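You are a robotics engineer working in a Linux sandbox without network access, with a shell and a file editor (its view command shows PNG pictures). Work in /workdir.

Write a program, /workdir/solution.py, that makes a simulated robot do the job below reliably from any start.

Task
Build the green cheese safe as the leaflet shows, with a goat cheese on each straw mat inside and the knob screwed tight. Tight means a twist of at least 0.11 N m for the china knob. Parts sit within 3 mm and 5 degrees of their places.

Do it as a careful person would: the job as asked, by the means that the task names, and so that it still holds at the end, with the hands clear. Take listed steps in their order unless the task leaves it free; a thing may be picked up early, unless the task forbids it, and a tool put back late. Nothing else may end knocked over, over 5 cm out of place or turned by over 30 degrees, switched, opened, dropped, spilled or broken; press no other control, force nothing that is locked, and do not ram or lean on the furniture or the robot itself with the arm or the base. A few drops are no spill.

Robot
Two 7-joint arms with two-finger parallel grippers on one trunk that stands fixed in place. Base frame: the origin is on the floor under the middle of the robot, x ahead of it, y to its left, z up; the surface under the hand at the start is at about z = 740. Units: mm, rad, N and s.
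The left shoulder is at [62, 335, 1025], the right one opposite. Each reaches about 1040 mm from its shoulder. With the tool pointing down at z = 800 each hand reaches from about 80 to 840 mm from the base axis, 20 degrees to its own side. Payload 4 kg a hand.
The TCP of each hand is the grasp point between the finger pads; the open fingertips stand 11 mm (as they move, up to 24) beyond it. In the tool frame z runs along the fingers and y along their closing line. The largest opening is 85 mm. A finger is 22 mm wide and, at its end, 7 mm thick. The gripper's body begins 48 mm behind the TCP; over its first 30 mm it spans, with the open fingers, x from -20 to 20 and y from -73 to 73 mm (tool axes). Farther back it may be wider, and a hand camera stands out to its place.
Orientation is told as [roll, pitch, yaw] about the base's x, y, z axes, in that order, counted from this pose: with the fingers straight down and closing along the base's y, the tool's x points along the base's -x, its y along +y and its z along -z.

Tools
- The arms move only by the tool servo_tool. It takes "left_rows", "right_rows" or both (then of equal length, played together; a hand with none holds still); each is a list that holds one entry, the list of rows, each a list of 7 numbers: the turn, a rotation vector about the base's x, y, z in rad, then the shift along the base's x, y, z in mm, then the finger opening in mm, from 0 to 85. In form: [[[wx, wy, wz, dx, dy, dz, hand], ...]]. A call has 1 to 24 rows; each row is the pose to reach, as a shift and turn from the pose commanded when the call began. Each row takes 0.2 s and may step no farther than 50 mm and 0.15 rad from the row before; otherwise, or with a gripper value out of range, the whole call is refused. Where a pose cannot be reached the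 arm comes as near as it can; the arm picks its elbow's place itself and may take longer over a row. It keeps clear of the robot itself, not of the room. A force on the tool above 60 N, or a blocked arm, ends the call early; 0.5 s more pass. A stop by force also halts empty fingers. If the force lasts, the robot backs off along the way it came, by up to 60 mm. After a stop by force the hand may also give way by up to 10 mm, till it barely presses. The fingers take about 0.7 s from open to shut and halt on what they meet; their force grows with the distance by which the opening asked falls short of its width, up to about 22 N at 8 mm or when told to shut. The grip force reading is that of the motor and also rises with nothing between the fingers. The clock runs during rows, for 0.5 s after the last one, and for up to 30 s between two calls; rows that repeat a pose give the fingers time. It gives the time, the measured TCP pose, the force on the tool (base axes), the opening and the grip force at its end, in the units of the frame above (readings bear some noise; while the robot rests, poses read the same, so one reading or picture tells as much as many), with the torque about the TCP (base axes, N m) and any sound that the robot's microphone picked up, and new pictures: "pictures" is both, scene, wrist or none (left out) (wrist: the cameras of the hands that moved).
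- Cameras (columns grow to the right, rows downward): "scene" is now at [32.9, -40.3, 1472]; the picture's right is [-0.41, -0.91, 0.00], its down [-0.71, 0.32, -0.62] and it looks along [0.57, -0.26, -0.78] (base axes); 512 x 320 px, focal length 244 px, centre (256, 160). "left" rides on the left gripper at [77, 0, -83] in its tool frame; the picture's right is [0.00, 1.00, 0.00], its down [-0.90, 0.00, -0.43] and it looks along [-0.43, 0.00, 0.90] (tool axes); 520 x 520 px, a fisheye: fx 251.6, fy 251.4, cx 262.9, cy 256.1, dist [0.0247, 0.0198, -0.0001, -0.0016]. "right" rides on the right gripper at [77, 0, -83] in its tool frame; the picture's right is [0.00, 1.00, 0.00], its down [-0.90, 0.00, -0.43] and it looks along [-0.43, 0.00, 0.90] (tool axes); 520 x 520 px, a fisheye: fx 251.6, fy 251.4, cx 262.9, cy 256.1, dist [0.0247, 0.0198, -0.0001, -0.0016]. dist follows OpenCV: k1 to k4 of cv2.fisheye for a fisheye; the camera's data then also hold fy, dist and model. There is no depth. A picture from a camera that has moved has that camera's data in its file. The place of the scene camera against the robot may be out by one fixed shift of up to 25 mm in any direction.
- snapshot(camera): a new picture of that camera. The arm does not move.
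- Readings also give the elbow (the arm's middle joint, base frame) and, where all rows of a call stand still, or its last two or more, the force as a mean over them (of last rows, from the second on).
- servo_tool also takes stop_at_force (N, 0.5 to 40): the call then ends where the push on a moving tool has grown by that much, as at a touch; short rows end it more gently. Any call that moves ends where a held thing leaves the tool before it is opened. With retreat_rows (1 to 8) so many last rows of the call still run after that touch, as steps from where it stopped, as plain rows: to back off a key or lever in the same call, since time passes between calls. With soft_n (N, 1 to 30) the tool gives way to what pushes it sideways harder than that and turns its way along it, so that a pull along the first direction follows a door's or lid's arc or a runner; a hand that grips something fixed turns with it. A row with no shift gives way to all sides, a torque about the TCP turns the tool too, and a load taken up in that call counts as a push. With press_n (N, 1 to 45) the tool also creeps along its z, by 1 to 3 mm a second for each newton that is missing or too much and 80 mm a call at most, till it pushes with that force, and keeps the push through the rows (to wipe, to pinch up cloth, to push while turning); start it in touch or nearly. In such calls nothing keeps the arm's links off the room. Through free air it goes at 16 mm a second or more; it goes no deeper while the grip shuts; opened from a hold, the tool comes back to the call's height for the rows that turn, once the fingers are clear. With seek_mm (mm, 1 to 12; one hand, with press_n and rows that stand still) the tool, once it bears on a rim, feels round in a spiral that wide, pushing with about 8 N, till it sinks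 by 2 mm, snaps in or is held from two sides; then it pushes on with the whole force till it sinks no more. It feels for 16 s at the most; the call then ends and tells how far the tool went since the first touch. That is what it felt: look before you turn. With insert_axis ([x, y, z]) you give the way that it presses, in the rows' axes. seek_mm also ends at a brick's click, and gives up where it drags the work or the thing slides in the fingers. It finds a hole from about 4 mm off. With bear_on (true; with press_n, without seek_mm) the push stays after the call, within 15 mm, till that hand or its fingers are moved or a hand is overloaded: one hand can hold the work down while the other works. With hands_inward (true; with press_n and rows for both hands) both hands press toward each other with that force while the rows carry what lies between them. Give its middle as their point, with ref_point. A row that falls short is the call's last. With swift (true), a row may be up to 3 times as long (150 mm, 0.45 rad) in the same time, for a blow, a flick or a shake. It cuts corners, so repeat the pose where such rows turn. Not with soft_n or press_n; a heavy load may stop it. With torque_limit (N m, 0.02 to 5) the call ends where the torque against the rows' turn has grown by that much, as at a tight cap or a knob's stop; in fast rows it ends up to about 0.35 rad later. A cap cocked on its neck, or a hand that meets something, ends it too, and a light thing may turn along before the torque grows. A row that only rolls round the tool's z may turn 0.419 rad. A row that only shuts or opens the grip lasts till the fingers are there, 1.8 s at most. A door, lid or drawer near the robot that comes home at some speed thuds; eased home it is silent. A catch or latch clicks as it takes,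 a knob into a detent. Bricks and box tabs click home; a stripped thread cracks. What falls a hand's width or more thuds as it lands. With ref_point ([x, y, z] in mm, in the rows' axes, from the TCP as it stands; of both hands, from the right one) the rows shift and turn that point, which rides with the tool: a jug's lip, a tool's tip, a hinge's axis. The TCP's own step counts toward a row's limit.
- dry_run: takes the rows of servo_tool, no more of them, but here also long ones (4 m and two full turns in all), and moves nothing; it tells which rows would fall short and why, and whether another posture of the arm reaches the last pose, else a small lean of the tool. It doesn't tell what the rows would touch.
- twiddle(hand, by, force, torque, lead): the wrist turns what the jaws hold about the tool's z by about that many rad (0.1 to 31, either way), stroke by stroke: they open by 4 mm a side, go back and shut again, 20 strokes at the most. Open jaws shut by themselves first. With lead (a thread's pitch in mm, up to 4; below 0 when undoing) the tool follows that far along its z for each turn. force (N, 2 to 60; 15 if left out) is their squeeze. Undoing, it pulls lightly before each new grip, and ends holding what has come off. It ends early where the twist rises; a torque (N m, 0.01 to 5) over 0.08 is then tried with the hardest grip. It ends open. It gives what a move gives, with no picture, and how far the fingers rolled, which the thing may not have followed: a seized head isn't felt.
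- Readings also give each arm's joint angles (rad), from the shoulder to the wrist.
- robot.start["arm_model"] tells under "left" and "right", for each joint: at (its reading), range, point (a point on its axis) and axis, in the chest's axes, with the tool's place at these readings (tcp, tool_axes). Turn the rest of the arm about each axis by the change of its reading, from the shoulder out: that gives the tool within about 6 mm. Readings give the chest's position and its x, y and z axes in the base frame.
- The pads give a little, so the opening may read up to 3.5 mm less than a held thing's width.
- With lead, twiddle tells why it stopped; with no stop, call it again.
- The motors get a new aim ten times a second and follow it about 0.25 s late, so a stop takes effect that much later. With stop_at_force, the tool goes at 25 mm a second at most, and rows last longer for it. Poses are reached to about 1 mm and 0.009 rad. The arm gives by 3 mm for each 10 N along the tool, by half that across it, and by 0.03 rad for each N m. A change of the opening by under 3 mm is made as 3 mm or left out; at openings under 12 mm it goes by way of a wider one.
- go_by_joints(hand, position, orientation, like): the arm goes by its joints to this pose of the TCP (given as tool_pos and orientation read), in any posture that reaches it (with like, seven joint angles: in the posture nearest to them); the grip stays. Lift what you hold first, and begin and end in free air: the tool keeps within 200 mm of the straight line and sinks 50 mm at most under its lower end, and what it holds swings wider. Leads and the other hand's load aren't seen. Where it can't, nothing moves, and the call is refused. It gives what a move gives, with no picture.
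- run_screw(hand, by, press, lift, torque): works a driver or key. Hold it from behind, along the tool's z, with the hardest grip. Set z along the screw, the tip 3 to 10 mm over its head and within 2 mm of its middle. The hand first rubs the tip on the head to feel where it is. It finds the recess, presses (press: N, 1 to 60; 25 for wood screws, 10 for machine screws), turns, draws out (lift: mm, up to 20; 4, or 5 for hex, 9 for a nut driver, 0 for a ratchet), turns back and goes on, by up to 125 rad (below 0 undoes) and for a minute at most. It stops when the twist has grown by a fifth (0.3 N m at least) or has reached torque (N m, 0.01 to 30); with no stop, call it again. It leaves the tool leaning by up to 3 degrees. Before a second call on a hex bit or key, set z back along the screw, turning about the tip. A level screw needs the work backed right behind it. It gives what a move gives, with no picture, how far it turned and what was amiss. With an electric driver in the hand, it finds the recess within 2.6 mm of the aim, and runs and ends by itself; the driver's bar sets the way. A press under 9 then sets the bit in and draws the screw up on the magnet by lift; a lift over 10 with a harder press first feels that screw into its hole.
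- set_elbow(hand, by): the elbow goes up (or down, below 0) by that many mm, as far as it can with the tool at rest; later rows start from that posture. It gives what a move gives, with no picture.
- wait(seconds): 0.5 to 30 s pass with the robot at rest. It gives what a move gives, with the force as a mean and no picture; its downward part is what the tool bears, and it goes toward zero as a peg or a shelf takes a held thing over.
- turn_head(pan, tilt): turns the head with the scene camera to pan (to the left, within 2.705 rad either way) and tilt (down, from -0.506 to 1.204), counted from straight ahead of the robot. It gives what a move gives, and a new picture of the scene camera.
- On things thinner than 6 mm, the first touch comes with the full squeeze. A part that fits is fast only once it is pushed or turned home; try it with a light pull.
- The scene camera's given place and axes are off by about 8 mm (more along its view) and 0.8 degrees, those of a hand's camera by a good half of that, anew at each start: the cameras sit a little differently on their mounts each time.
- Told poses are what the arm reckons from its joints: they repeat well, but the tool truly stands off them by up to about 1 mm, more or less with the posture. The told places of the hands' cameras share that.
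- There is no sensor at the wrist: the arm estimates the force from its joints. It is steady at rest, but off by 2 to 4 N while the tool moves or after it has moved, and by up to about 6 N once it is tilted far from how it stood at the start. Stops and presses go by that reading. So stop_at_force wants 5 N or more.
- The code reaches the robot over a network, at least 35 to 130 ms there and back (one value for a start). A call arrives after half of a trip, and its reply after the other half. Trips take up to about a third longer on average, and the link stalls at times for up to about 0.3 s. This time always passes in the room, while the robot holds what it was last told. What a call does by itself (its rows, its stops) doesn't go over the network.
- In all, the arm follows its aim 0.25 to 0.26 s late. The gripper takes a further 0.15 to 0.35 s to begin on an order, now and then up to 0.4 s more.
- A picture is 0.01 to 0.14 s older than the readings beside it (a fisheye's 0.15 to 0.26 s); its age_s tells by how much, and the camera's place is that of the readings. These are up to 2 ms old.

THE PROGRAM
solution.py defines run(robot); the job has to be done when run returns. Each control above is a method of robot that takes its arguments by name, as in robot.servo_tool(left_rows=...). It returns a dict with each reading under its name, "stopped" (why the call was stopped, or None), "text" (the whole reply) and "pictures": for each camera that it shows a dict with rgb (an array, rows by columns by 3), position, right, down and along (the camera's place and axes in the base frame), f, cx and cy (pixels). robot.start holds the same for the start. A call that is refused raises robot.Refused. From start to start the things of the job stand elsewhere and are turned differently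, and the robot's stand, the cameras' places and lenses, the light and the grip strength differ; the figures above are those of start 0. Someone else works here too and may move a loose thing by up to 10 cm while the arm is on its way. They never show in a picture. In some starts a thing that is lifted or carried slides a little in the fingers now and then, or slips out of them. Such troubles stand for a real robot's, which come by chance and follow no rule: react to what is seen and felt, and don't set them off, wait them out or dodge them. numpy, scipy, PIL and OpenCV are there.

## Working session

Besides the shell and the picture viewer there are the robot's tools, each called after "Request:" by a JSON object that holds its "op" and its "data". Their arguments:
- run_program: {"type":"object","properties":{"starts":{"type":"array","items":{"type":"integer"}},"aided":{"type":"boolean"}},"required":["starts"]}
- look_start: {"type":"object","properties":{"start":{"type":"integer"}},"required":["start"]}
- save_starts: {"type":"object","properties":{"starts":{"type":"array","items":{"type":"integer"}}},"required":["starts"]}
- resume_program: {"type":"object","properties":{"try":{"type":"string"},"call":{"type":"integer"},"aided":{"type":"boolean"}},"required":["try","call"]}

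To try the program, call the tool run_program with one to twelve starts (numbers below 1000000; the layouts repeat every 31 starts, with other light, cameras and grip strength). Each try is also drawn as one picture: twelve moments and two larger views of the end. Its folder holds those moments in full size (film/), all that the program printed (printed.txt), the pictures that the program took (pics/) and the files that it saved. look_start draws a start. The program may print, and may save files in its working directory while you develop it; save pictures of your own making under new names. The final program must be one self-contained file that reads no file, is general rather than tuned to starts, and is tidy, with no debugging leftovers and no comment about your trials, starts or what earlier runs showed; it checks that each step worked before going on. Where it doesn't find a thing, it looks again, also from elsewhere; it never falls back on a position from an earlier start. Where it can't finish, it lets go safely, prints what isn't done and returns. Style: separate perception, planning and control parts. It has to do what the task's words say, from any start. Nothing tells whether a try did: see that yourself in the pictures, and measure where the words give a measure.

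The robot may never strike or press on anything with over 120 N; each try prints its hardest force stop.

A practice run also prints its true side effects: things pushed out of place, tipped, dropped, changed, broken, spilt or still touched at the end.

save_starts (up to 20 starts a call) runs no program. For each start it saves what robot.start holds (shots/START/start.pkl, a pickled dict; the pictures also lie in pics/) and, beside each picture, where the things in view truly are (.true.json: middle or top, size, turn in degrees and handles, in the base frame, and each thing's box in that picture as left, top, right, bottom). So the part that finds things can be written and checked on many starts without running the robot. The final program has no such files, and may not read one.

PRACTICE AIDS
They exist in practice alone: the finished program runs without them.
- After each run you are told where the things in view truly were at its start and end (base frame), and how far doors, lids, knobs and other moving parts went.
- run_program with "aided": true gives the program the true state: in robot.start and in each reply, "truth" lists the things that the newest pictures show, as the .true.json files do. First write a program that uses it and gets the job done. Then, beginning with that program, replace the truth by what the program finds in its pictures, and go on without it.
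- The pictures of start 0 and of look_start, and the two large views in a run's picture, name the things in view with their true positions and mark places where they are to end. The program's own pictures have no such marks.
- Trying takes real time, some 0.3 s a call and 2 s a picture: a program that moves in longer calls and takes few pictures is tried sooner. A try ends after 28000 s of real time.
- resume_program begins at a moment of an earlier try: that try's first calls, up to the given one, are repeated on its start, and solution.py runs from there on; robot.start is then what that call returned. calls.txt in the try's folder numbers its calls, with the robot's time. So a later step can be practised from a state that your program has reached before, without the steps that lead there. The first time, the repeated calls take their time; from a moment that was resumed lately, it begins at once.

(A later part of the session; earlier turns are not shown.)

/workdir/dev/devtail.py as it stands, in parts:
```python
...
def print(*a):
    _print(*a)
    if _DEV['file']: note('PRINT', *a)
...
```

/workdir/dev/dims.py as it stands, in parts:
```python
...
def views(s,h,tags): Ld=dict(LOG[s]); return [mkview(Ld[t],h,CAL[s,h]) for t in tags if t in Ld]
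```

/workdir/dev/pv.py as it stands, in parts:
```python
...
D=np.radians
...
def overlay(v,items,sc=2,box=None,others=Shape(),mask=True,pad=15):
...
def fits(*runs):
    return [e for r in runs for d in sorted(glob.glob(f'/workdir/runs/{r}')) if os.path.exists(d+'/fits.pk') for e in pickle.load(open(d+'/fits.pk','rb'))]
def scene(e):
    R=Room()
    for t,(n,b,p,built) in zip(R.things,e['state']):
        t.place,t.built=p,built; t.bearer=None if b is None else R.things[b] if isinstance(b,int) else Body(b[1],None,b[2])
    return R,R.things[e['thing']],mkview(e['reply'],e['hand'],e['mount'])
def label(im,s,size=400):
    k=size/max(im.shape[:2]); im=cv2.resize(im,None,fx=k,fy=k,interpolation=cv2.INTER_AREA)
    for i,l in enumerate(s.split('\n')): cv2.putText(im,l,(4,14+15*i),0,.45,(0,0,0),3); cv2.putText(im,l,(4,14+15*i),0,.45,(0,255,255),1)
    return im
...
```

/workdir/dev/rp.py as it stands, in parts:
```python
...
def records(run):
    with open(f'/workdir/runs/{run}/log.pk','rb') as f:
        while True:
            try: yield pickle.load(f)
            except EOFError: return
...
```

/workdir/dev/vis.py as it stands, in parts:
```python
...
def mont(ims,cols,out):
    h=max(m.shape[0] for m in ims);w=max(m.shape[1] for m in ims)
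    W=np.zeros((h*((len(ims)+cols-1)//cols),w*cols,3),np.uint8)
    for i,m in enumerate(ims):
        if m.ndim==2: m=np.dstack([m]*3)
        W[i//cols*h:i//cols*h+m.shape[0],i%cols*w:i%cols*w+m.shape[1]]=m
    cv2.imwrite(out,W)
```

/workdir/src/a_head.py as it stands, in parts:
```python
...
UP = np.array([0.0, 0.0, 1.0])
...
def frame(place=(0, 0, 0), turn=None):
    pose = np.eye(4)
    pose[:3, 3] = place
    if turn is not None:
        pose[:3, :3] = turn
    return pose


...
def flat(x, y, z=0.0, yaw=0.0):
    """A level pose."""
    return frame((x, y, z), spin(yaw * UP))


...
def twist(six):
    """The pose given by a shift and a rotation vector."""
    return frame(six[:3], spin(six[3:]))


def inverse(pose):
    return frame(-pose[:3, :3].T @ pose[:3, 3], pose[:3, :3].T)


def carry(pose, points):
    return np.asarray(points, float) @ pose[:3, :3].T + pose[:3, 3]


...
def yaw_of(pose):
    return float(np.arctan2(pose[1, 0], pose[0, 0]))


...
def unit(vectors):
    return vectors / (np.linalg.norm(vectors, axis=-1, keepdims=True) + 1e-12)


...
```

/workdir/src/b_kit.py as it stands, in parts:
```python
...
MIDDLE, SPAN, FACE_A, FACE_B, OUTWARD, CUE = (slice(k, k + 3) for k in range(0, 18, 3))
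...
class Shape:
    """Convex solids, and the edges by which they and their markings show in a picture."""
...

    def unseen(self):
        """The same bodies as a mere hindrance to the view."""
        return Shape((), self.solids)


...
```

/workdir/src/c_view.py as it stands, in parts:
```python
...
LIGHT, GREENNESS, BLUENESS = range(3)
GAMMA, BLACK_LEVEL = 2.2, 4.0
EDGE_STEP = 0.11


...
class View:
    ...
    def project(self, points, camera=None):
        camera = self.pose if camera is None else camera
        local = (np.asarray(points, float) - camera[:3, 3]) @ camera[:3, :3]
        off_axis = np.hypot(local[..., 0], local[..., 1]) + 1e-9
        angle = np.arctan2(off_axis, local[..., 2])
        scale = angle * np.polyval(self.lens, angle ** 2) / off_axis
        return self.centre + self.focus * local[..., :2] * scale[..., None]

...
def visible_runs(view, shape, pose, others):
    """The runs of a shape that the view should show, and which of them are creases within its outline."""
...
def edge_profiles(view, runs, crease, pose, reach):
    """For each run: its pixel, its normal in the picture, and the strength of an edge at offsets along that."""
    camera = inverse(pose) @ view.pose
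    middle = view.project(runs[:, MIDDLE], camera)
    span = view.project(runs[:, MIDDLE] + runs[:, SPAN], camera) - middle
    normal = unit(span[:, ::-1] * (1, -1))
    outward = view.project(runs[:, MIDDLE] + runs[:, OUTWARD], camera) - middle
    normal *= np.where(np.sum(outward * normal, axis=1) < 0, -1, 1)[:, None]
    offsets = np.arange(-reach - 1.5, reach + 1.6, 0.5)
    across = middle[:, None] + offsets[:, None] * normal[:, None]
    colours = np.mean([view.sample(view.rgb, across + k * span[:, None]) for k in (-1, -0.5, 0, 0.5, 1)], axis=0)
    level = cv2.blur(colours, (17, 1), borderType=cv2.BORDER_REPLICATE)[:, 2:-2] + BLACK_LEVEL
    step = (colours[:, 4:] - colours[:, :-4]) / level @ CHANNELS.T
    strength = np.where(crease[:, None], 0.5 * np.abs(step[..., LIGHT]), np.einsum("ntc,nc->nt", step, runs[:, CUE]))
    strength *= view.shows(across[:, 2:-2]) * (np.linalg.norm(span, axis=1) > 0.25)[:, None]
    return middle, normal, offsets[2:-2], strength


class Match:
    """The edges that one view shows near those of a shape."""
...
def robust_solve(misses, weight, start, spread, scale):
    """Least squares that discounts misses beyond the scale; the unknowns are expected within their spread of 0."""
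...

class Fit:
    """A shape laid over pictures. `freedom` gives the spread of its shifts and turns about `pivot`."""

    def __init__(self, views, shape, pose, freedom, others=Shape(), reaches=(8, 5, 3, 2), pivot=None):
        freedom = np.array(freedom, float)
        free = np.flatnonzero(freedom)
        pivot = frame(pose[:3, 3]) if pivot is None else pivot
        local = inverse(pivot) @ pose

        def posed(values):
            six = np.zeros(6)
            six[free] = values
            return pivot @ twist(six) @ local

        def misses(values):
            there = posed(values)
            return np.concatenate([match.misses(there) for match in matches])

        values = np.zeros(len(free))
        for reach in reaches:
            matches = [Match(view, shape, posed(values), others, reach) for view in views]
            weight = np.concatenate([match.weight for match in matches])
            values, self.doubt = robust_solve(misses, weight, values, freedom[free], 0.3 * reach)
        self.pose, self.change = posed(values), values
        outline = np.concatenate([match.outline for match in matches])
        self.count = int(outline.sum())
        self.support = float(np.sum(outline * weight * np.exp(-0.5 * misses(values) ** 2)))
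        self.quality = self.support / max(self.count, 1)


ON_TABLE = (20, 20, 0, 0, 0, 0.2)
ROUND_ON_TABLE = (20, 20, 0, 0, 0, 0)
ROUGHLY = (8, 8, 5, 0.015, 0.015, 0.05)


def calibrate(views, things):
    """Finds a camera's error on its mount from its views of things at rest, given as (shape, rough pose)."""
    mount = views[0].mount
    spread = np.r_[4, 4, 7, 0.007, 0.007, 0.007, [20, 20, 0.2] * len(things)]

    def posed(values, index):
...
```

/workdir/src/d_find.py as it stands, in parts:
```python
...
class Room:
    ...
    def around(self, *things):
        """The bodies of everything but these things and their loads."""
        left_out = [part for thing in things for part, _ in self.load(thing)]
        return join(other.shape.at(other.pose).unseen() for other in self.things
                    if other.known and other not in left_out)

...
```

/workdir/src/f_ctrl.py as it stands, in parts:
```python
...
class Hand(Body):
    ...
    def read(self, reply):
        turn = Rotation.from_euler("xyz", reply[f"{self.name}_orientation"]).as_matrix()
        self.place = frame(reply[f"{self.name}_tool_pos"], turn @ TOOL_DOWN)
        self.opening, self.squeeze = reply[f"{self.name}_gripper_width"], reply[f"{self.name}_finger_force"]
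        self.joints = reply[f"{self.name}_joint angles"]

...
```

View /workdir/v/a1.png

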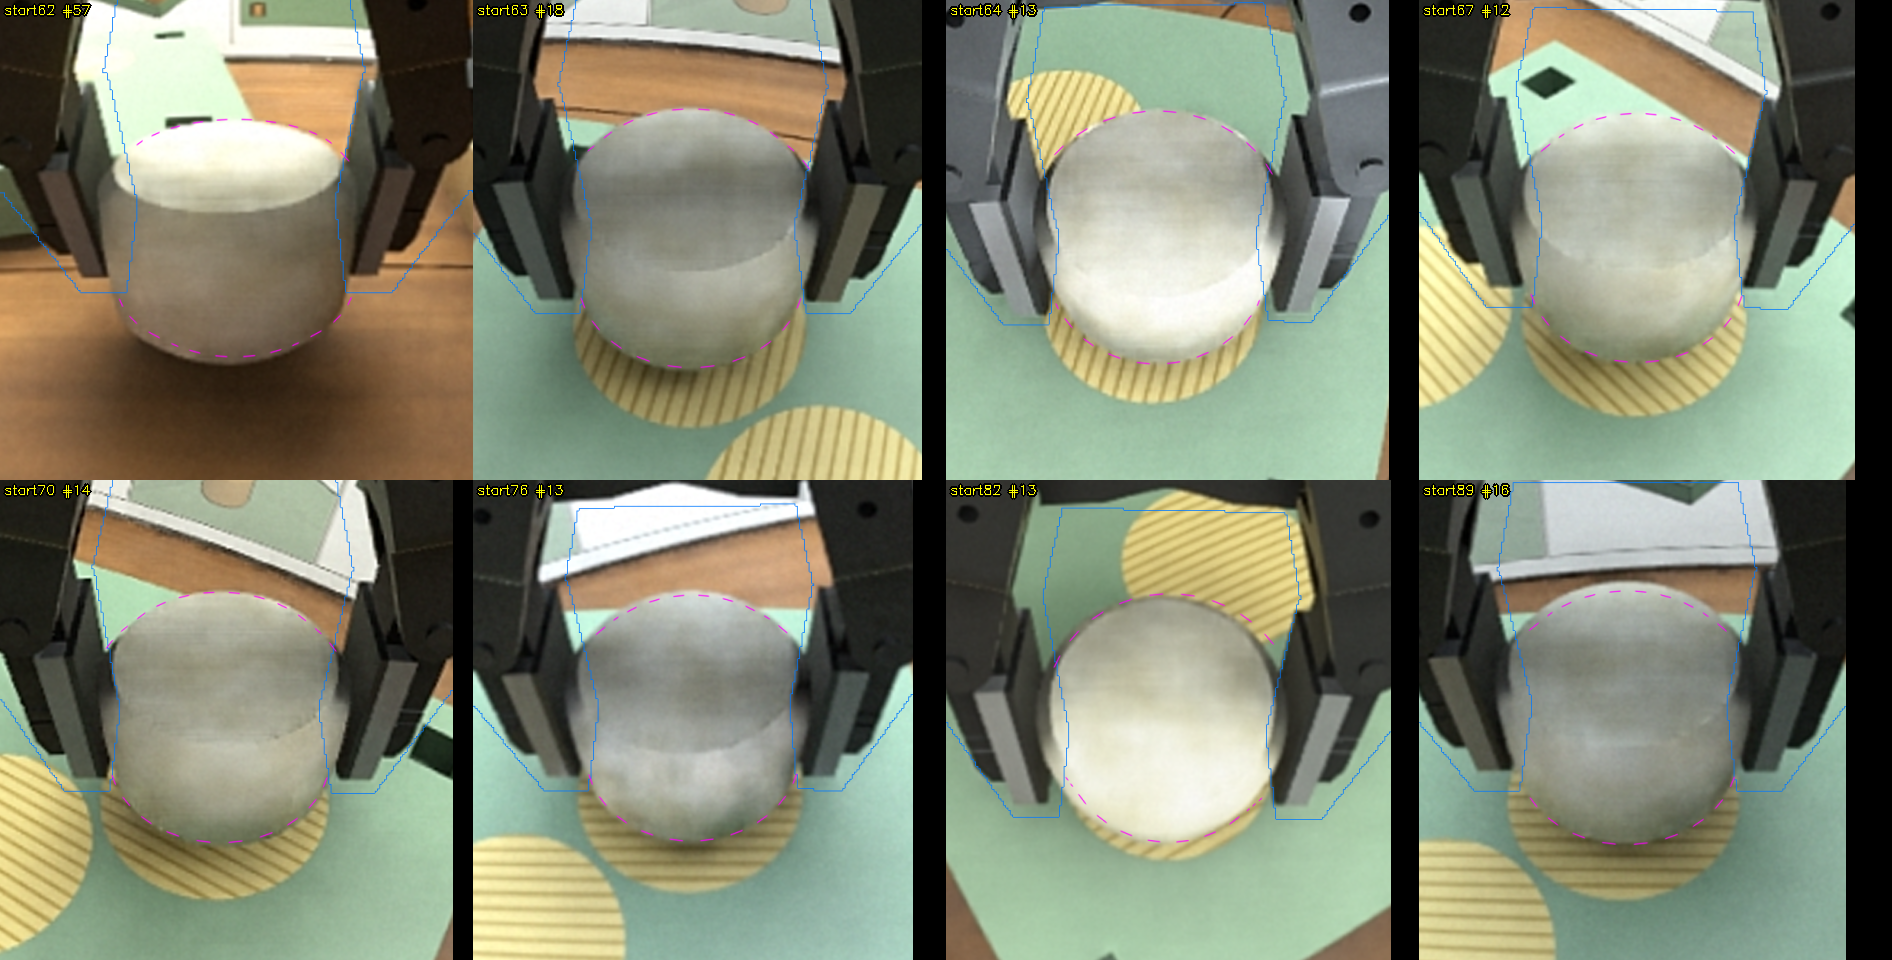

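View /workdir/v/a2.png

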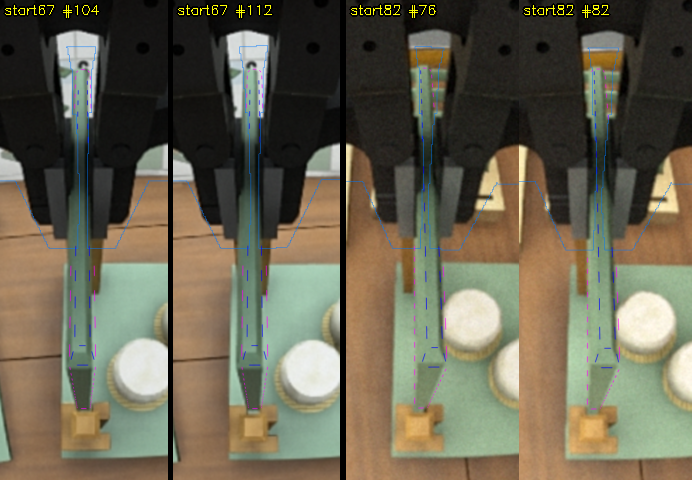

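View /workdir/v/a3.png

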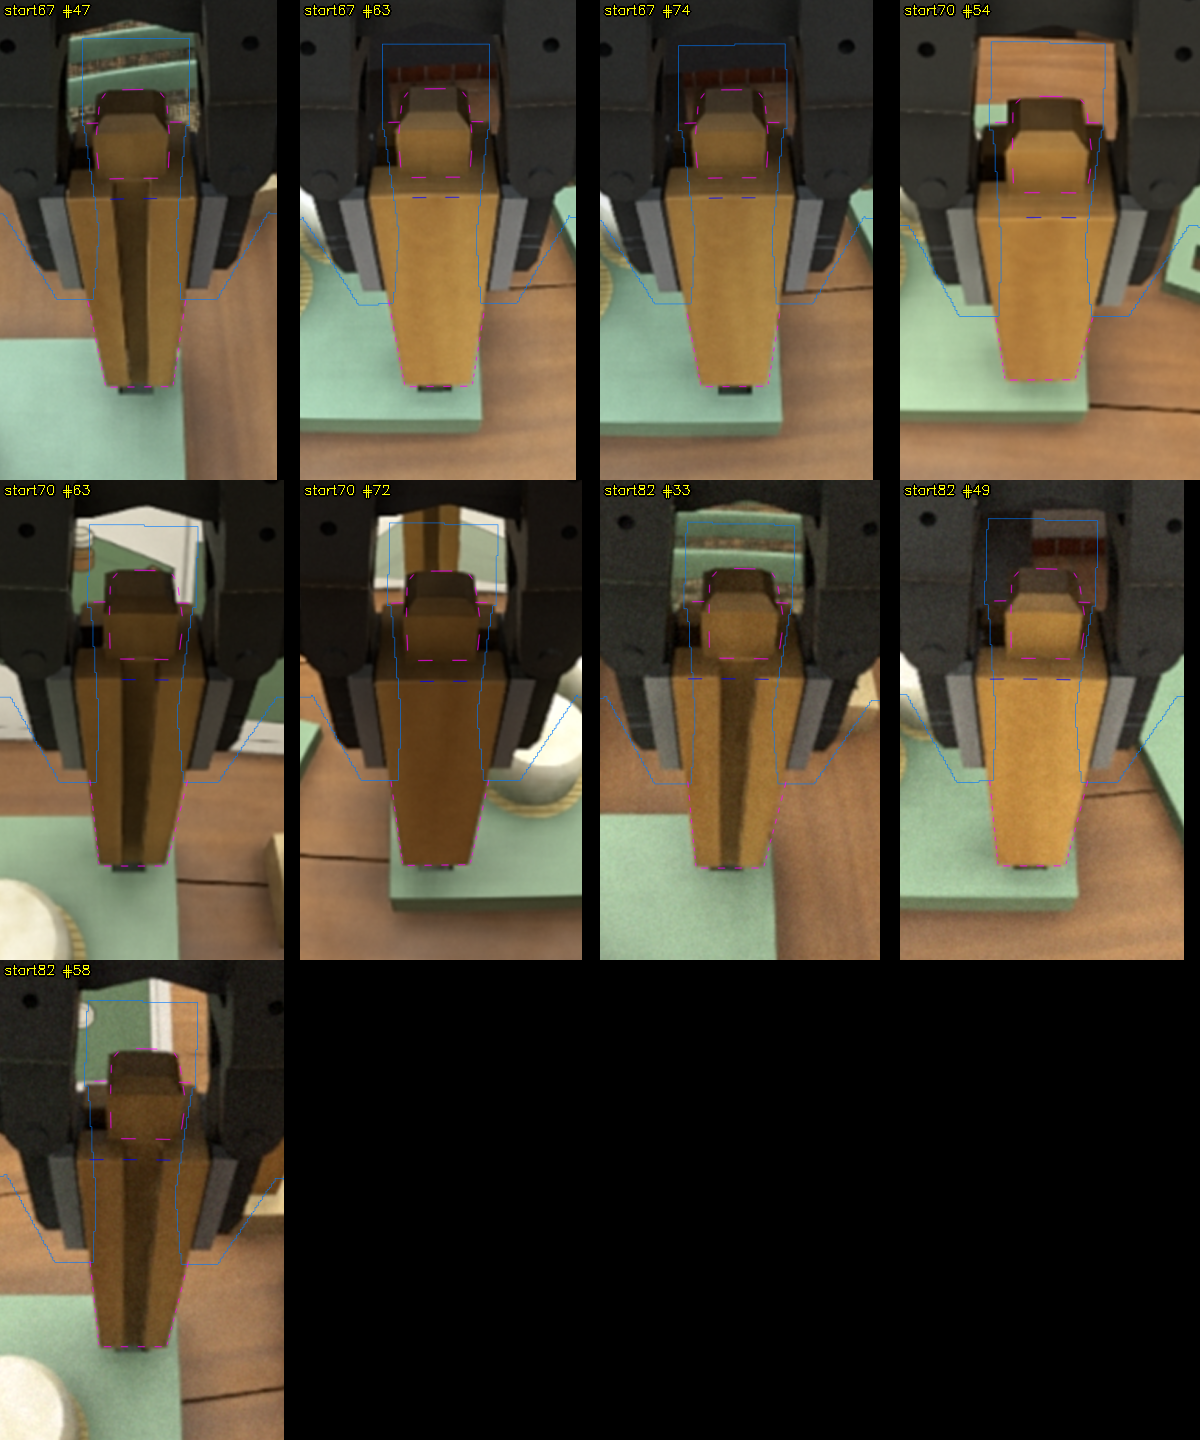

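```bash
cd /workdir; ls runs/010_start64 | head -20; cd dev; cat > t19.py <<'E'
from rp import records
import sys
for run in sys.argv[1:]:
    t=0; show=0
    for i,(n,a,r) in enumerate(records(run)):
        if isinstance(r,str) or n=='dry_run': continue
        rows=[(k,v[0]) for k,v in a.items() if k.endswith('_rows')]
        if len(rows)==1 and 45<rows[0][1][-1][6]<50 and (all(abs(x)<1e-9 for x in rows[0][1][-1][:6]) or show):
            h=rows[0][0][:-5]; still=all(abs(x)<1e-9 for x in rows[0][1][-1][:6]); show=2 if still else show-1
            print(run[4:],i,'dt %.2f'%(r['time_s']-t),[round(x[6],1) for x in rows[0][1]] if still else 'move',r[h+'_gripper_width'],r[h+'_finger_force'],r[h+'_contact_force'],r['stopped'])
        t=r.get('time_s',t)
E
python3 t19.py 010_start64 010_start67 010_start70 010_start82; python3 - <<'E'
from rp import records
for i,(n,a,r) in enumerate(records('010_start64')):
    if i==21: print(r['text'][:1500])
E
```

```text
calls.txt
film
film.png
fits.pk
log.pk
notes.txt
pics
printed.txt
solution.py
start64 10 dt 2.00 [53.3, 48.2, 48.2] 49.1 1.3 [0.2, -1.4, 1.0] None
start64 11 dt 1.60 [53.3, 47.7, 47.7] 49.1 1.9 [0.5, -1.2, 1.0] None
start64 12 dt 1.40 move 49.1 2.6 [-0.3, -0.3, -2.1] None
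start64 13 dt 3.60 move 49.1 2.3 [-0.6, -1.4, -0.4] None
start64 21 dt 1.60 [53.3, 48.2, 48.2] 48.8 20.5 [-0.6, -2.3, 2.2] None
start64 22 dt 1.40 [53.3, 48.7, 48.7] 49.7 2.2 [-0.4, -2.3, 1.6] None
start64 23 dt 1.30 move 49.7 1.9 [-0.8, -3.0, -1.4] None
start64 24 dt 4.70 move 49.7 1.4 [1.1, -2.2, 0.1] None
start67 10 dt 1.60 [53.3, 48.2, 48.2] 49.2 2.2 [0.2, -0.2, 1.7] None
start67 11 dt 1.40 move 49.2 2.3 [0.5, 0.5, -0.5] None
start67 12 dt 3.70 move 49.2 2.1 [-0.6, -1.1, -0.2] None
start67 27 dt 1.70 [53.3, 48.2, 48.2] 49.5 1.2 [-0.5, -0.4, 2.0] None
start67 28 dt 3.20 [53.3, 47.7, 47.7] 49.2 10.2 [-0.5, -0.1, 2.0] stopped in row 3 (left hand): the held thing left the tool; the commanded pose is now the measured one
start67 29 dt 1.40 [53.3, 48.2, 48.2] 49.2 3.2 [-0.6, 0.0, 1.9] None
start67 30 dt 1.40 move 49.2 3.3 [0.3, 0.2, -0.1] None
start67 31 dt 5.50 move 49.2 4.1 [-1.2, 0.8, -0.4] None
start70 11 dt 2.30 [53.3, 48.2, 48.2] 49.3 9.3 [-1.7, -1.1, -0.1] None
start70 12 dt 1.70 [53.3, 48.7, 48.7] 49.6 1.5 [-1.6, -1.2, -0.3] None
start70 13 dt 1.40 move 49.6 1.5 [-1.0, -0.5, -1.5] None
start70 14 dt 3.00 move 49.6 1.7 [-3.0, -0.2, -0.3] None
start70 22 dt 1.70 [53.3, 48.2, 48.2] 49.6 2.0 [-2.1, -0.2, -0.7] None
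start70 23 dt 1.40 move 49.6 2.3 [-2.1, -1.1, -2.6] None
start70 24 dt 5.10 move 49.6 2.0 [-0.9, -0.1, -1.0] None
start82 11 dt 1.60 [53.3, 48.2, 48.2] 49.2 2.0 [0.0, 0.7, 1.5] None
start82 12 dt 1.40 move 49.2 1.8 [2.5, -0.4, -0.3] None
start82 13 dt 3.00 move 49.2 2.4 [0.0, 1.0, 1.3] None
start82 20 dt 1.60 [53.3, 48.2, 48.2] 49.2 1.3 [1.8, 0.1, 1.5] None
start82 21 dt 2.80 [53.3, 47.7, 47.7] 50.1 2.2 [1.1, -0.3, 1.8] stopped in row 3 (left hand): the held thing left the tool; the commanded pose is now the measured one
start82 22 dt 1.40 move 48.9 4.9 [-0.2, -1.4, -0.5] None
start82 23 dt 5.00 move 48.9 4.9 [-0.3, 0.4, 1.5] None
time_s: 55.5
left_tool_pos: [878.8, 239.3, 767.2]
left_orientation: [0.0, -0.422, 0.0]
left_contact_force: [-0.6, -2.3, 2.2]
left_mean force: [-0.23, -2.59, 2.25]
left_torque: [0.46, 0.02, 0.06]
left_gripper_width: 48.8
left_finger_force: 20.5
left_joint angles: [0.096, 1.267, -0.122, 0.641, 0.22, 0.824, 2.918]
left_elbow: [460.0, 297.1, 1151.0]
right_tool_pos: [419.5, -440.0, 1040.1]
right_orientation: [-0.004, 0.003, -0.4]
right_contact_force: [0.6, 2.0, -0.2]
right_mean force: [0.64, 2.03, -0.24]
right_torque: [-0.32, 0.0, 0.01]
right_gripper_width: 85.2
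right_finger_force: 0.2
right_joint angles: [-1.218, 0.548, -1.452, 1.651, 0.55, 1.445, 2.45]
right_elbow: [124.0, -535.0, 1387.1]
left joints allow a turn about the tool's z of: [0.175, -6.283]
chest position: [0.1, -0.0, 1025.0]
chest axes: [[1.0, 0.0, 0.0], [0.0, 1.0, 0.0], [0.0, 0.0, 1.0]]
head pan, tilt: [-0.141, 0.766]
```

```bash
cd /workdir; python3 - <<'E'
import re
def sub(f,a,b,c=1):
    s=open(f).read(); assert s.count(a)>=1,(f,a); open(f,'w').write(s.replace(a,b) if c==0 else s.replace(a,b,c))
sub('src/b_kit.py','''    def unseen(self):
''','''    def uncued(self):
        """The same shape, to be known by any contrast along its edges."""
        runs = self.runs.copy()
        runs[:, CUE] = 0
        return Shape(runs, self.solids)

    def unseen(self):
''')
sub('src/c_view.py','''    strength = np.where(crease[:, None], 0.5 * np.abs(step[..., LIGHT]), np.einsum("ntc,nc->nt", step, runs[:, CUE]))
''','''    cued = runs[:, CUE].any(axis=1) & ~crease
    strength = np.where(cued[:, None], np.einsum("ntc,nc->nt", step, runs[:, CUE]),
                        np.linalg.norm(step * ANY_CONTRAST, axis=2))
''')
sub('src/c_view.py','''EDGE_STEP = 0.11
''','''EDGE_STEP, ANY_CONTRAST = 0.11, (0.4, 0.7, 0.7)
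''')
s=open('src/c_view.py').read()
a=s.index('class Fit:'); b=s.index('ON_TABLE = ')
s=s[:a]+'''class Fit:
    """A shape laid over pictures. `freedom` gives the spread of its shifts and turns about `pivot`."""

    def __init__(self, views, shape, pose, freedom, others=Shape(), reaches=(8, 5, 3, 2), pivot=None, guess=0.0):
        self.views, self.shape, self.others = views, shape, others
        self.free = np.flatnonzero(freedom)
        self.spread = np.array(freedom, float)[self.free]
        self.pivot = frame(pose[:3, 3]) if pivot is None else pivot
        self.local = inverse(self.pivot) @ pose

        def misses(values):
            there = self.posed(values)
            return np.concatenate([match.misses(there) for match in matches])

        values = self.spread * guess
        for reach in reaches:
            matches = [Match(view, shape, self.posed(values), others, reach) for view in views]
            weight = np.concatenate([match.weight for match in matches])
            values, self.doubt = robust_solve(misses, weight, values, self.spread, 0.3 * reach)
        self.pose, self.change = self.posed(values), values
        outline = np.concatenate([match.outline for match in matches])
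        agreement = weight * np.exp(-0.5 * misses(values) ** 2)
        self.count, self.support = int(outline.sum()), float(agreement[outline].sum())
        self.quality = self.support / max(self.count, 1)
        self.merit = agreement.sum() - STRAY_COST * np.log1p(np.sum((values / self.spread) ** 2))

    def posed(self, values):
        six = np.zeros(6)
        six[self.free] = values
        return self.pivot @ twist(six) @ self.local

    def guesses(self, reach, count):
        """Unlike values, in spreads, at which many edges within the reach would agree with the first view."""
        view, pose = self.views[0], self.posed(0.0)
        runs, crease = visible_runs(view, self.shape, pose, self.others)
        if not len(runs):
            return []
        middle, normal, offsets, strength = edge_profiles(view, runs, crease, pose, reach)
        crests = (strength >= cv2.dilate(strength, np.ones((1, 7)))) * np.minimum(strength / EDGE_STEP, 1.0)
        crests = cv2.filter2D(crests, -1, np.exp(-0.5 * np.linspace(-2, 2, 13) ** 2)[None])
        slopes = [np.sum((view.project(carry(self.posed(step), runs[:, MIDDLE])) - middle) * normal, axis=1)
                  for step in np.diag(self.spread)]
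        trials = np.random.default_rng(0).normal(size=(6000, len(slopes))) * 1.3
        shifts = trials @ slopes
        cells = np.clip(np.round(2 * (shifts - offsets[0])).astype(int), 0, len(offsets) - 1)
        votes = np.minimum(crests[np.arange(len(runs)), cells], 1.0).sum(axis=1)
        votes -= STRAY_COST * np.log1p(np.sum(trials ** 2, axis=1))
        found = []
        for _ in range(count):
            found.append(trials[votes.argmax()])
            votes[np.sqrt(np.mean((shifts - shifts[votes.argmax()]) ** 2, axis=1)) < 2.5] = -np.inf
        return found


def near_fit(view, shape, pose, freedom, others, pivot=None):
    """The best fit in one near view, from the expected pose and from guesses round it."""
    fit = functools.partial(Fit, [view], shape, pose, freedom, others, (3, 2, 2), pivot)
    expected = fit()
    return max([expected] + [fit(guess) for guess in expected.guesses(30, 4)], key=lambda each: each.merit)


'''+s[b:]
s=s.replace('EDGE_STEP, ANY_CONTRAST = 0.11, (0.4, 0.7, 0.7)\n','EDGE_STEP, ANY_CONTRAST = 0.11, (0.4, 0.7, 0.7)\nSTRAY_COST = 1.5\n')
open('src/c_view.py','w').write(s)
E
cd dev; cat > t20.py <<'E'
from pv import *
import time
rng=np.random.default_rng(1)
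name=sys.argv[1]; F={'cheese':(3,0.4,3,0,0.04,0),'post':(2,0.4,3,0.002,0.05,0.004),'panel':(2,0.4,3,0.002,0.05,0.004),'roof':(2,.4,3,.005,.05,.05),'knob':(2,.4,3,0,.04,0)}[name]
seen={}; ims=[]
for e in fits(*sys.argv[2:]):
    if e['kind']!='sight_held' or e['name']!=name: continue
    k=(e['run'],e['thing']); seen[k]=seen.get(k,0)+1
    if seen[k]>1: continue
    R,t,v=scene(e); closing=v.tool[:3,1]; pivot=frame(v.tool[:3,3],np.column_stack([unit(np.cross(closing,UP)),closing,UP]))
    t0=time.time(); f=near_fit(v,t.shape.uncued(),t.pose,F,R.around(t),pivot); dt=time.time()-t0
    errs=[]
    for i in range(8):
        d=np.array([rng.normal()*2,0,rng.uniform(-2,7),0,rng.normal()*.05,0]); p=pivot@twist(d)@inverse(pivot)@t.pose
        g=near_fit(v,t.shape.uncued(),p,F,R.around(t),pivot); errs.append(np.linalg.norm(g.pose[:3,3]-f.pose[:3,3]))
    tr=[u for u in e['reply']['truth'] if name in u['name'] and 'holder' not in u['name']]; c=carry(f.pose,(0,0,{'cheese':16,'post':50,'panel':49.5,'roof':28.5,'knob':17}[name])); u=min(tr,key=lambda u:np.linalg.norm(c-u['centre']))
    print(e['run'][4:],e['n'],'q%.2f n%d'%(f.quality,f.count),f.change.round(2),'true err',(c-u['centre']).round(1),u['tilt'],'slips',np.round(errs,1),'%.2fs'%dt)
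    ims.append(label(overlay(v,[(t.shape,f.pose)],sc=3,box='auto',others=R.around(t),pad=25),'%s #%d'%(e['run'][4:],e['n']),400))
mont(ims[:15],5,'/workdir/v/a.png')
E
for k in cheese post panel; do python3 t20.py $k '010*'; done
```

```text
start62 57 q0.78 n22 [-2.54  0.53  0.52 -0.  ] true err [-1.3  1.3  1. ] 0 slips [1.6 1.7 1.3 2.  0.6 2.8 0.6 2.6] 0.05s
start62 75 q0.38 n21 [-0.12  0.16  0.03 -0.  ] true err [1.1 0.1 0.5] 0 slips [8.2 1.6 1.3 2.8 2.  1.6 4.4 1.7] 0.04s
start63 18 q0.92 n20 [-0.7   0.27  0.55 -0.01] true err [-0.8 -0.2  0.1] 0 slips [0.5 0.2 1.1 0.1 0.7 0.3 1.4 0.1] 0.04s
start64 13 q0.89 n18 [ 0.08 -0.46  0.36 -0.  ] true err [ 0.8 -0.7  0.7] 0 slips [0.2 0.6 0.7 0.8 0.2 0.4 0.8 1.1] 0.04s
start64 24 q0.69 n22 [-3.02  0.27 -0.1  -0.02] true err [ 0.3 -0.3  0.2] 0 slips [0.9 1.9 4.2 2.5 3.4 2.3 0.2 1.7] 0.04s
start67 12 q0.81 n20 [-0.61  0.4   1.11 -0.  ] true err [-1.4  0.4  1.5] 0 slips [2.  0.9 0.8 0.8 0.2 0.5 1.1 0.4] 0.04s
start67 31 q0.89 n20 [ 0.33 -0.56 -0.32 -0.01] true err [-1.8  0.7 -0.5] 0 slips [0.1 0.7 0.4 1.4 1.  0.6 0.8 1.1] 0.04s
start70 14 q0.83 n21 [-1.33 -0.38  1.19  0.  ] true err [-0.7 -0.8  1.7] 0 slips [0.5 0.9 0.7 2.4 2.3 2.  1.8 1.1] 0.04s
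start70 24 q0.53 n24 [ 4.08  0.23 -1.54  0.02] true err [-5.7  0.7 -1.2] 0 slips [ 1.1  8.8 11.4  0.2  3.1  2.   0.2  3.9] 0.04s
start76 13 q0.78 n20 [-1.06  0.14  2.08 -0.  ] true err [-0.9  0.4  2.1] 0 slips [0.4 0.8 0.7 0.6 1.2 2.  1.6 1.3] 0.04s
start76 26 q0.92 n20 [-1.22 -0.    0.01 -0.01] true err [-1.7  1.5  0.1] 0 slips [0.4 0.2 0.2 0.2 0.7 0.3 0.5 0.6] 0.04s
start82 13 q0.65 n23 [ 0.8   0.39 -3.32  0.01] true err [-0.5  1.4 -3.2] 0 slips [0.2 4.7 8.9 0.5 2.8 9.4 9.1 0.5] 0.04s
start82 23 q0.60 n20 [ 1.24  0.3  -2.84  0.01] true err [-0.9  1.2 -3.1] 0 slips [ 5.5  2.3  4.6  4.9 11.6  0.2  6.7 13. ] 0.04s
start89 16 q0.68 n19 [-1.14  0.02  3.32 -0.  ] true err [-0.7  0.6  3.4] 0 slips [8.3 2.1 1.3 1.8 1.6 1.  0.7 0.8] 0.04s
start67 47 q0.77 n35 [ 0.85  0.09 -0.5   0.    0.   -0.  ] true err [ 0.5  0.4 -0.1] 0 slips [6.8 5.1 4.8 6.6 8.  0.4 1.9 1.1] 0.06s
start67 63 q0.46 n35 [ 0.32  0.17 -2.07 -0.   -0.01 -0.  ] true err [-1.4  1.1 -2.6] 0 slips [ 7.9  2.4  1.6 10.7  3.3  5.3  5.3  4.2] 0.05s
start67 84 q0.75 n33 [ 0.94  0.5  -0.78 -0.    0.01 -0.  ] true err [ 0.   1.  -0.6] 1 slips [3.  2.2 6.  0.7 0.9 3.4 1.1 3. ] 0.05s
start67 93 q0.73 n35 [ 1.12  0.4  -0.64 -0.    0.01 -0.  ] true err [ 0.2  1.7 -0.7] 0 slips [8.8 6.6 5.5 2.5 7.6 3.  0.3 5.4] 0.06s
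start70 54 q0.76 n33 [ 0.84  0.1  -1.34 -0.    0.01  0.  ] true err [-1.6  0.4 -1.8] 1 slips [6.  5.8 6.8 6.1 0.5 1.1 1.6 5.9] 0.06s
start70 63 q0.77 n33 [ 1.17  0.42 -0.81 -0.    0.    0.  ] true err [ 0.6  1.7 -1.3] 0 slips [0.2 0.2 1.2 0.7 1.2 2.1 0.2 0.3] 0.05s
start70 72 q0.21 n35 [ 0.73 -0.1  -0.78  0.    0.01 -0.  ] true err [ 0.4 -0.1 -0.8] 0 slips [ 0.5  2.4  0.6 14.6  0.9  2.4  2.   5.3] 0.05s
start82 33 q0.80 n33 [ 1.08  0.46 -0.71  0.    0.   -0.  ] true err [ 0.3 -2.4 -0.7] 1 slips [0.5 0.1 1.9 0.6 0.3 1.8 0.7 0.2] 0.05s
start82 49 q0.78 n35 [ 0.68  0.49 -0.26 -0.    0.01 -0.  ] true err [-0.2 -0.5 -0.2] 0 slips [1.3 2.9 0.4 0.8 3.8 0.6 0.5 3.7] 0.05s
start82 58 q0.83 n35 [ 0.54  0.09 -0.81 -0.    0.01 -0.  ] true err [ 1.9 -1.2 -1. ] 0 slips [1.5 0.1 0.1 0.1 1.7 0.5 0.1 0.2] 0.05s
start82 67 q0.82 n35 [ 2.03 -0.29 -0.65  0.    0.    0.  ] true err [ 1.8 -0.5 -1.1] 0 slips [0.2 3.7 0.3 0.2 0.3 1.2 0.3 0.3] 0.06s
start67 104 q0.94 n48 [-0.77  0.8   0.68 -0.   -0.01  0.  ] true err [-1.1  1.5  0.6] 0 slips [1.1 0.1 0.1 1.  0.7 1.9 0.5 0.3] 0.08s
start82 76 q0.44 n38 [ 0.58  0.4  -0.92 -0.    0.01 -0.  ] true err [ 0.9  0.2 -1. ] 0 slips [3.5 5.  2.1 3.9 3.7 3.5 4.2 3.7] 0.07s
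```

```bash
cd /workdir/dev; cat > t21.py <<'E'
from pv import *
import time
name='cheese'; seen={}; ims=[]
for e in fits(*sys.argv[1:]):
    if e['kind']!='settle' or e['name']!=name: continue
    k=(e['run'],e['thing']); seen[k]=seen.get(k,0)+1
    if seen[k]>1: continue
    R,t,v=scene(e); sn=e['args'][0]
    f=near_fit(v,t.shape.uncued(),sn@t.place,(2,2,0.5,0,0,0),R.around(t))
    tr=[u for u in e['reply']['truth'] if u['name']=='goat cheese']; c=carry(f.pose,(0,0,16)); u=min(tr,key=lambda u:np.linalg.norm(c-u['centre']))
    fl=[u for u in e['reply']['truth'] if u['name']=='cheese safe floor'][0]; fy=D(fl['yaw']); fy+=np.pi*round((yaw_of(sn)-fy)/np.pi)
    print(e['run'][4:],e['n'],'q%.2f n%d'%(f.quality,f.count),f.change.round(2),'on floor',(inverse(sn)@f.pose)[:3,3].round(1),'true',carry(inverse(flat(*fl['centre'][:2],740,fy)),u['centre']).round(1))
    ims.append(label(overlay(v,[(t.shape,f.pose)],sc=4,box='auto',others=R.around(t),pad=15),'%s #%d'%(e['run'][4:],e['n']),450))
mont(ims[:12],4,'/workdir/v/a.png')
print(tr[0]); print([u for u in e['reply']['truth'] if 'post' in u['name']][:1])
E
python3 t21.py '010*'
```

```text
start62 68 q0.78 n32 [1.12 0.54 0.28] on floor [-21.6 -23.2  28.3] true [-21.4 -23.2  44. ]
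start63 21 q0.92 n30 [ 0.59 -0.39  0.11] on floor [-22.6 -21.7  28.1] true [-21.9 -22.2  44. ]
start64 16 q0.93 n30 [-0.48  0.19 -0.16] on floor [-21.7 -21.6  27.8] true [-22.2 -21.4  44. ]
start67 22 q0.92 n30 [0.19 0.29 0.01] on floor [-21.7 -22.2  28. ] true [-22.3 -21.8  44. ]
start67 40 q0.92 n30 [ 0.42  0.58 -0.18] on floor [22.6 21.6 27.8] true [23.3 21.8 44. ]
start70 17 q0.91 n30 [0.44 0.51 0.02] on floor [-21.5 -22.5  28. ] true [-22.6 -21.5  44. ]
start70 27 q0.89 n32 [-0.56  0.55  0.16] on floor [22.6 22.5 28.2] true [22.6 22.5 44. ]
start76 16 q0.94 n30 [0.57 0.27 0.03] on floor [-21.5 -22.4  28. ] true [-21.5 -22.2  44. ]
start82 16 q0.94 n30 [ 0.11  0.   -0.26] on floor [-22.  -22.1  27.7] true [-22.5 -21.6  44. ]
start82 26 q0.91 n30 [ 0.32 -0.33 -0.18] on floor [21.7 21.7 27.8] true [21.5 21.6 44. ]
start89 19 q0.94 n30 [-0.13 -0.41  0.16] on floor [-22.4 -21.9  28.2] true [-22.5 -21.9  44. ]
{'name': 'goat cheese', 'centre': [671.0, -32.0, 784.0], 'size': [50.0, 50.0, 32.0], 'yaw': 151.0, 'tilt': 0, 'foot_top_z': [768.0, 800.0]}
[{'name': 'grooved post', 'centre': [739.0, -202.0, 810.0], 'size': [26.0, 26.0, 128.0], 'yaw': -103.0, 'tilt': 0, 'foot_top_z': [746.0, 874.0]}]
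```

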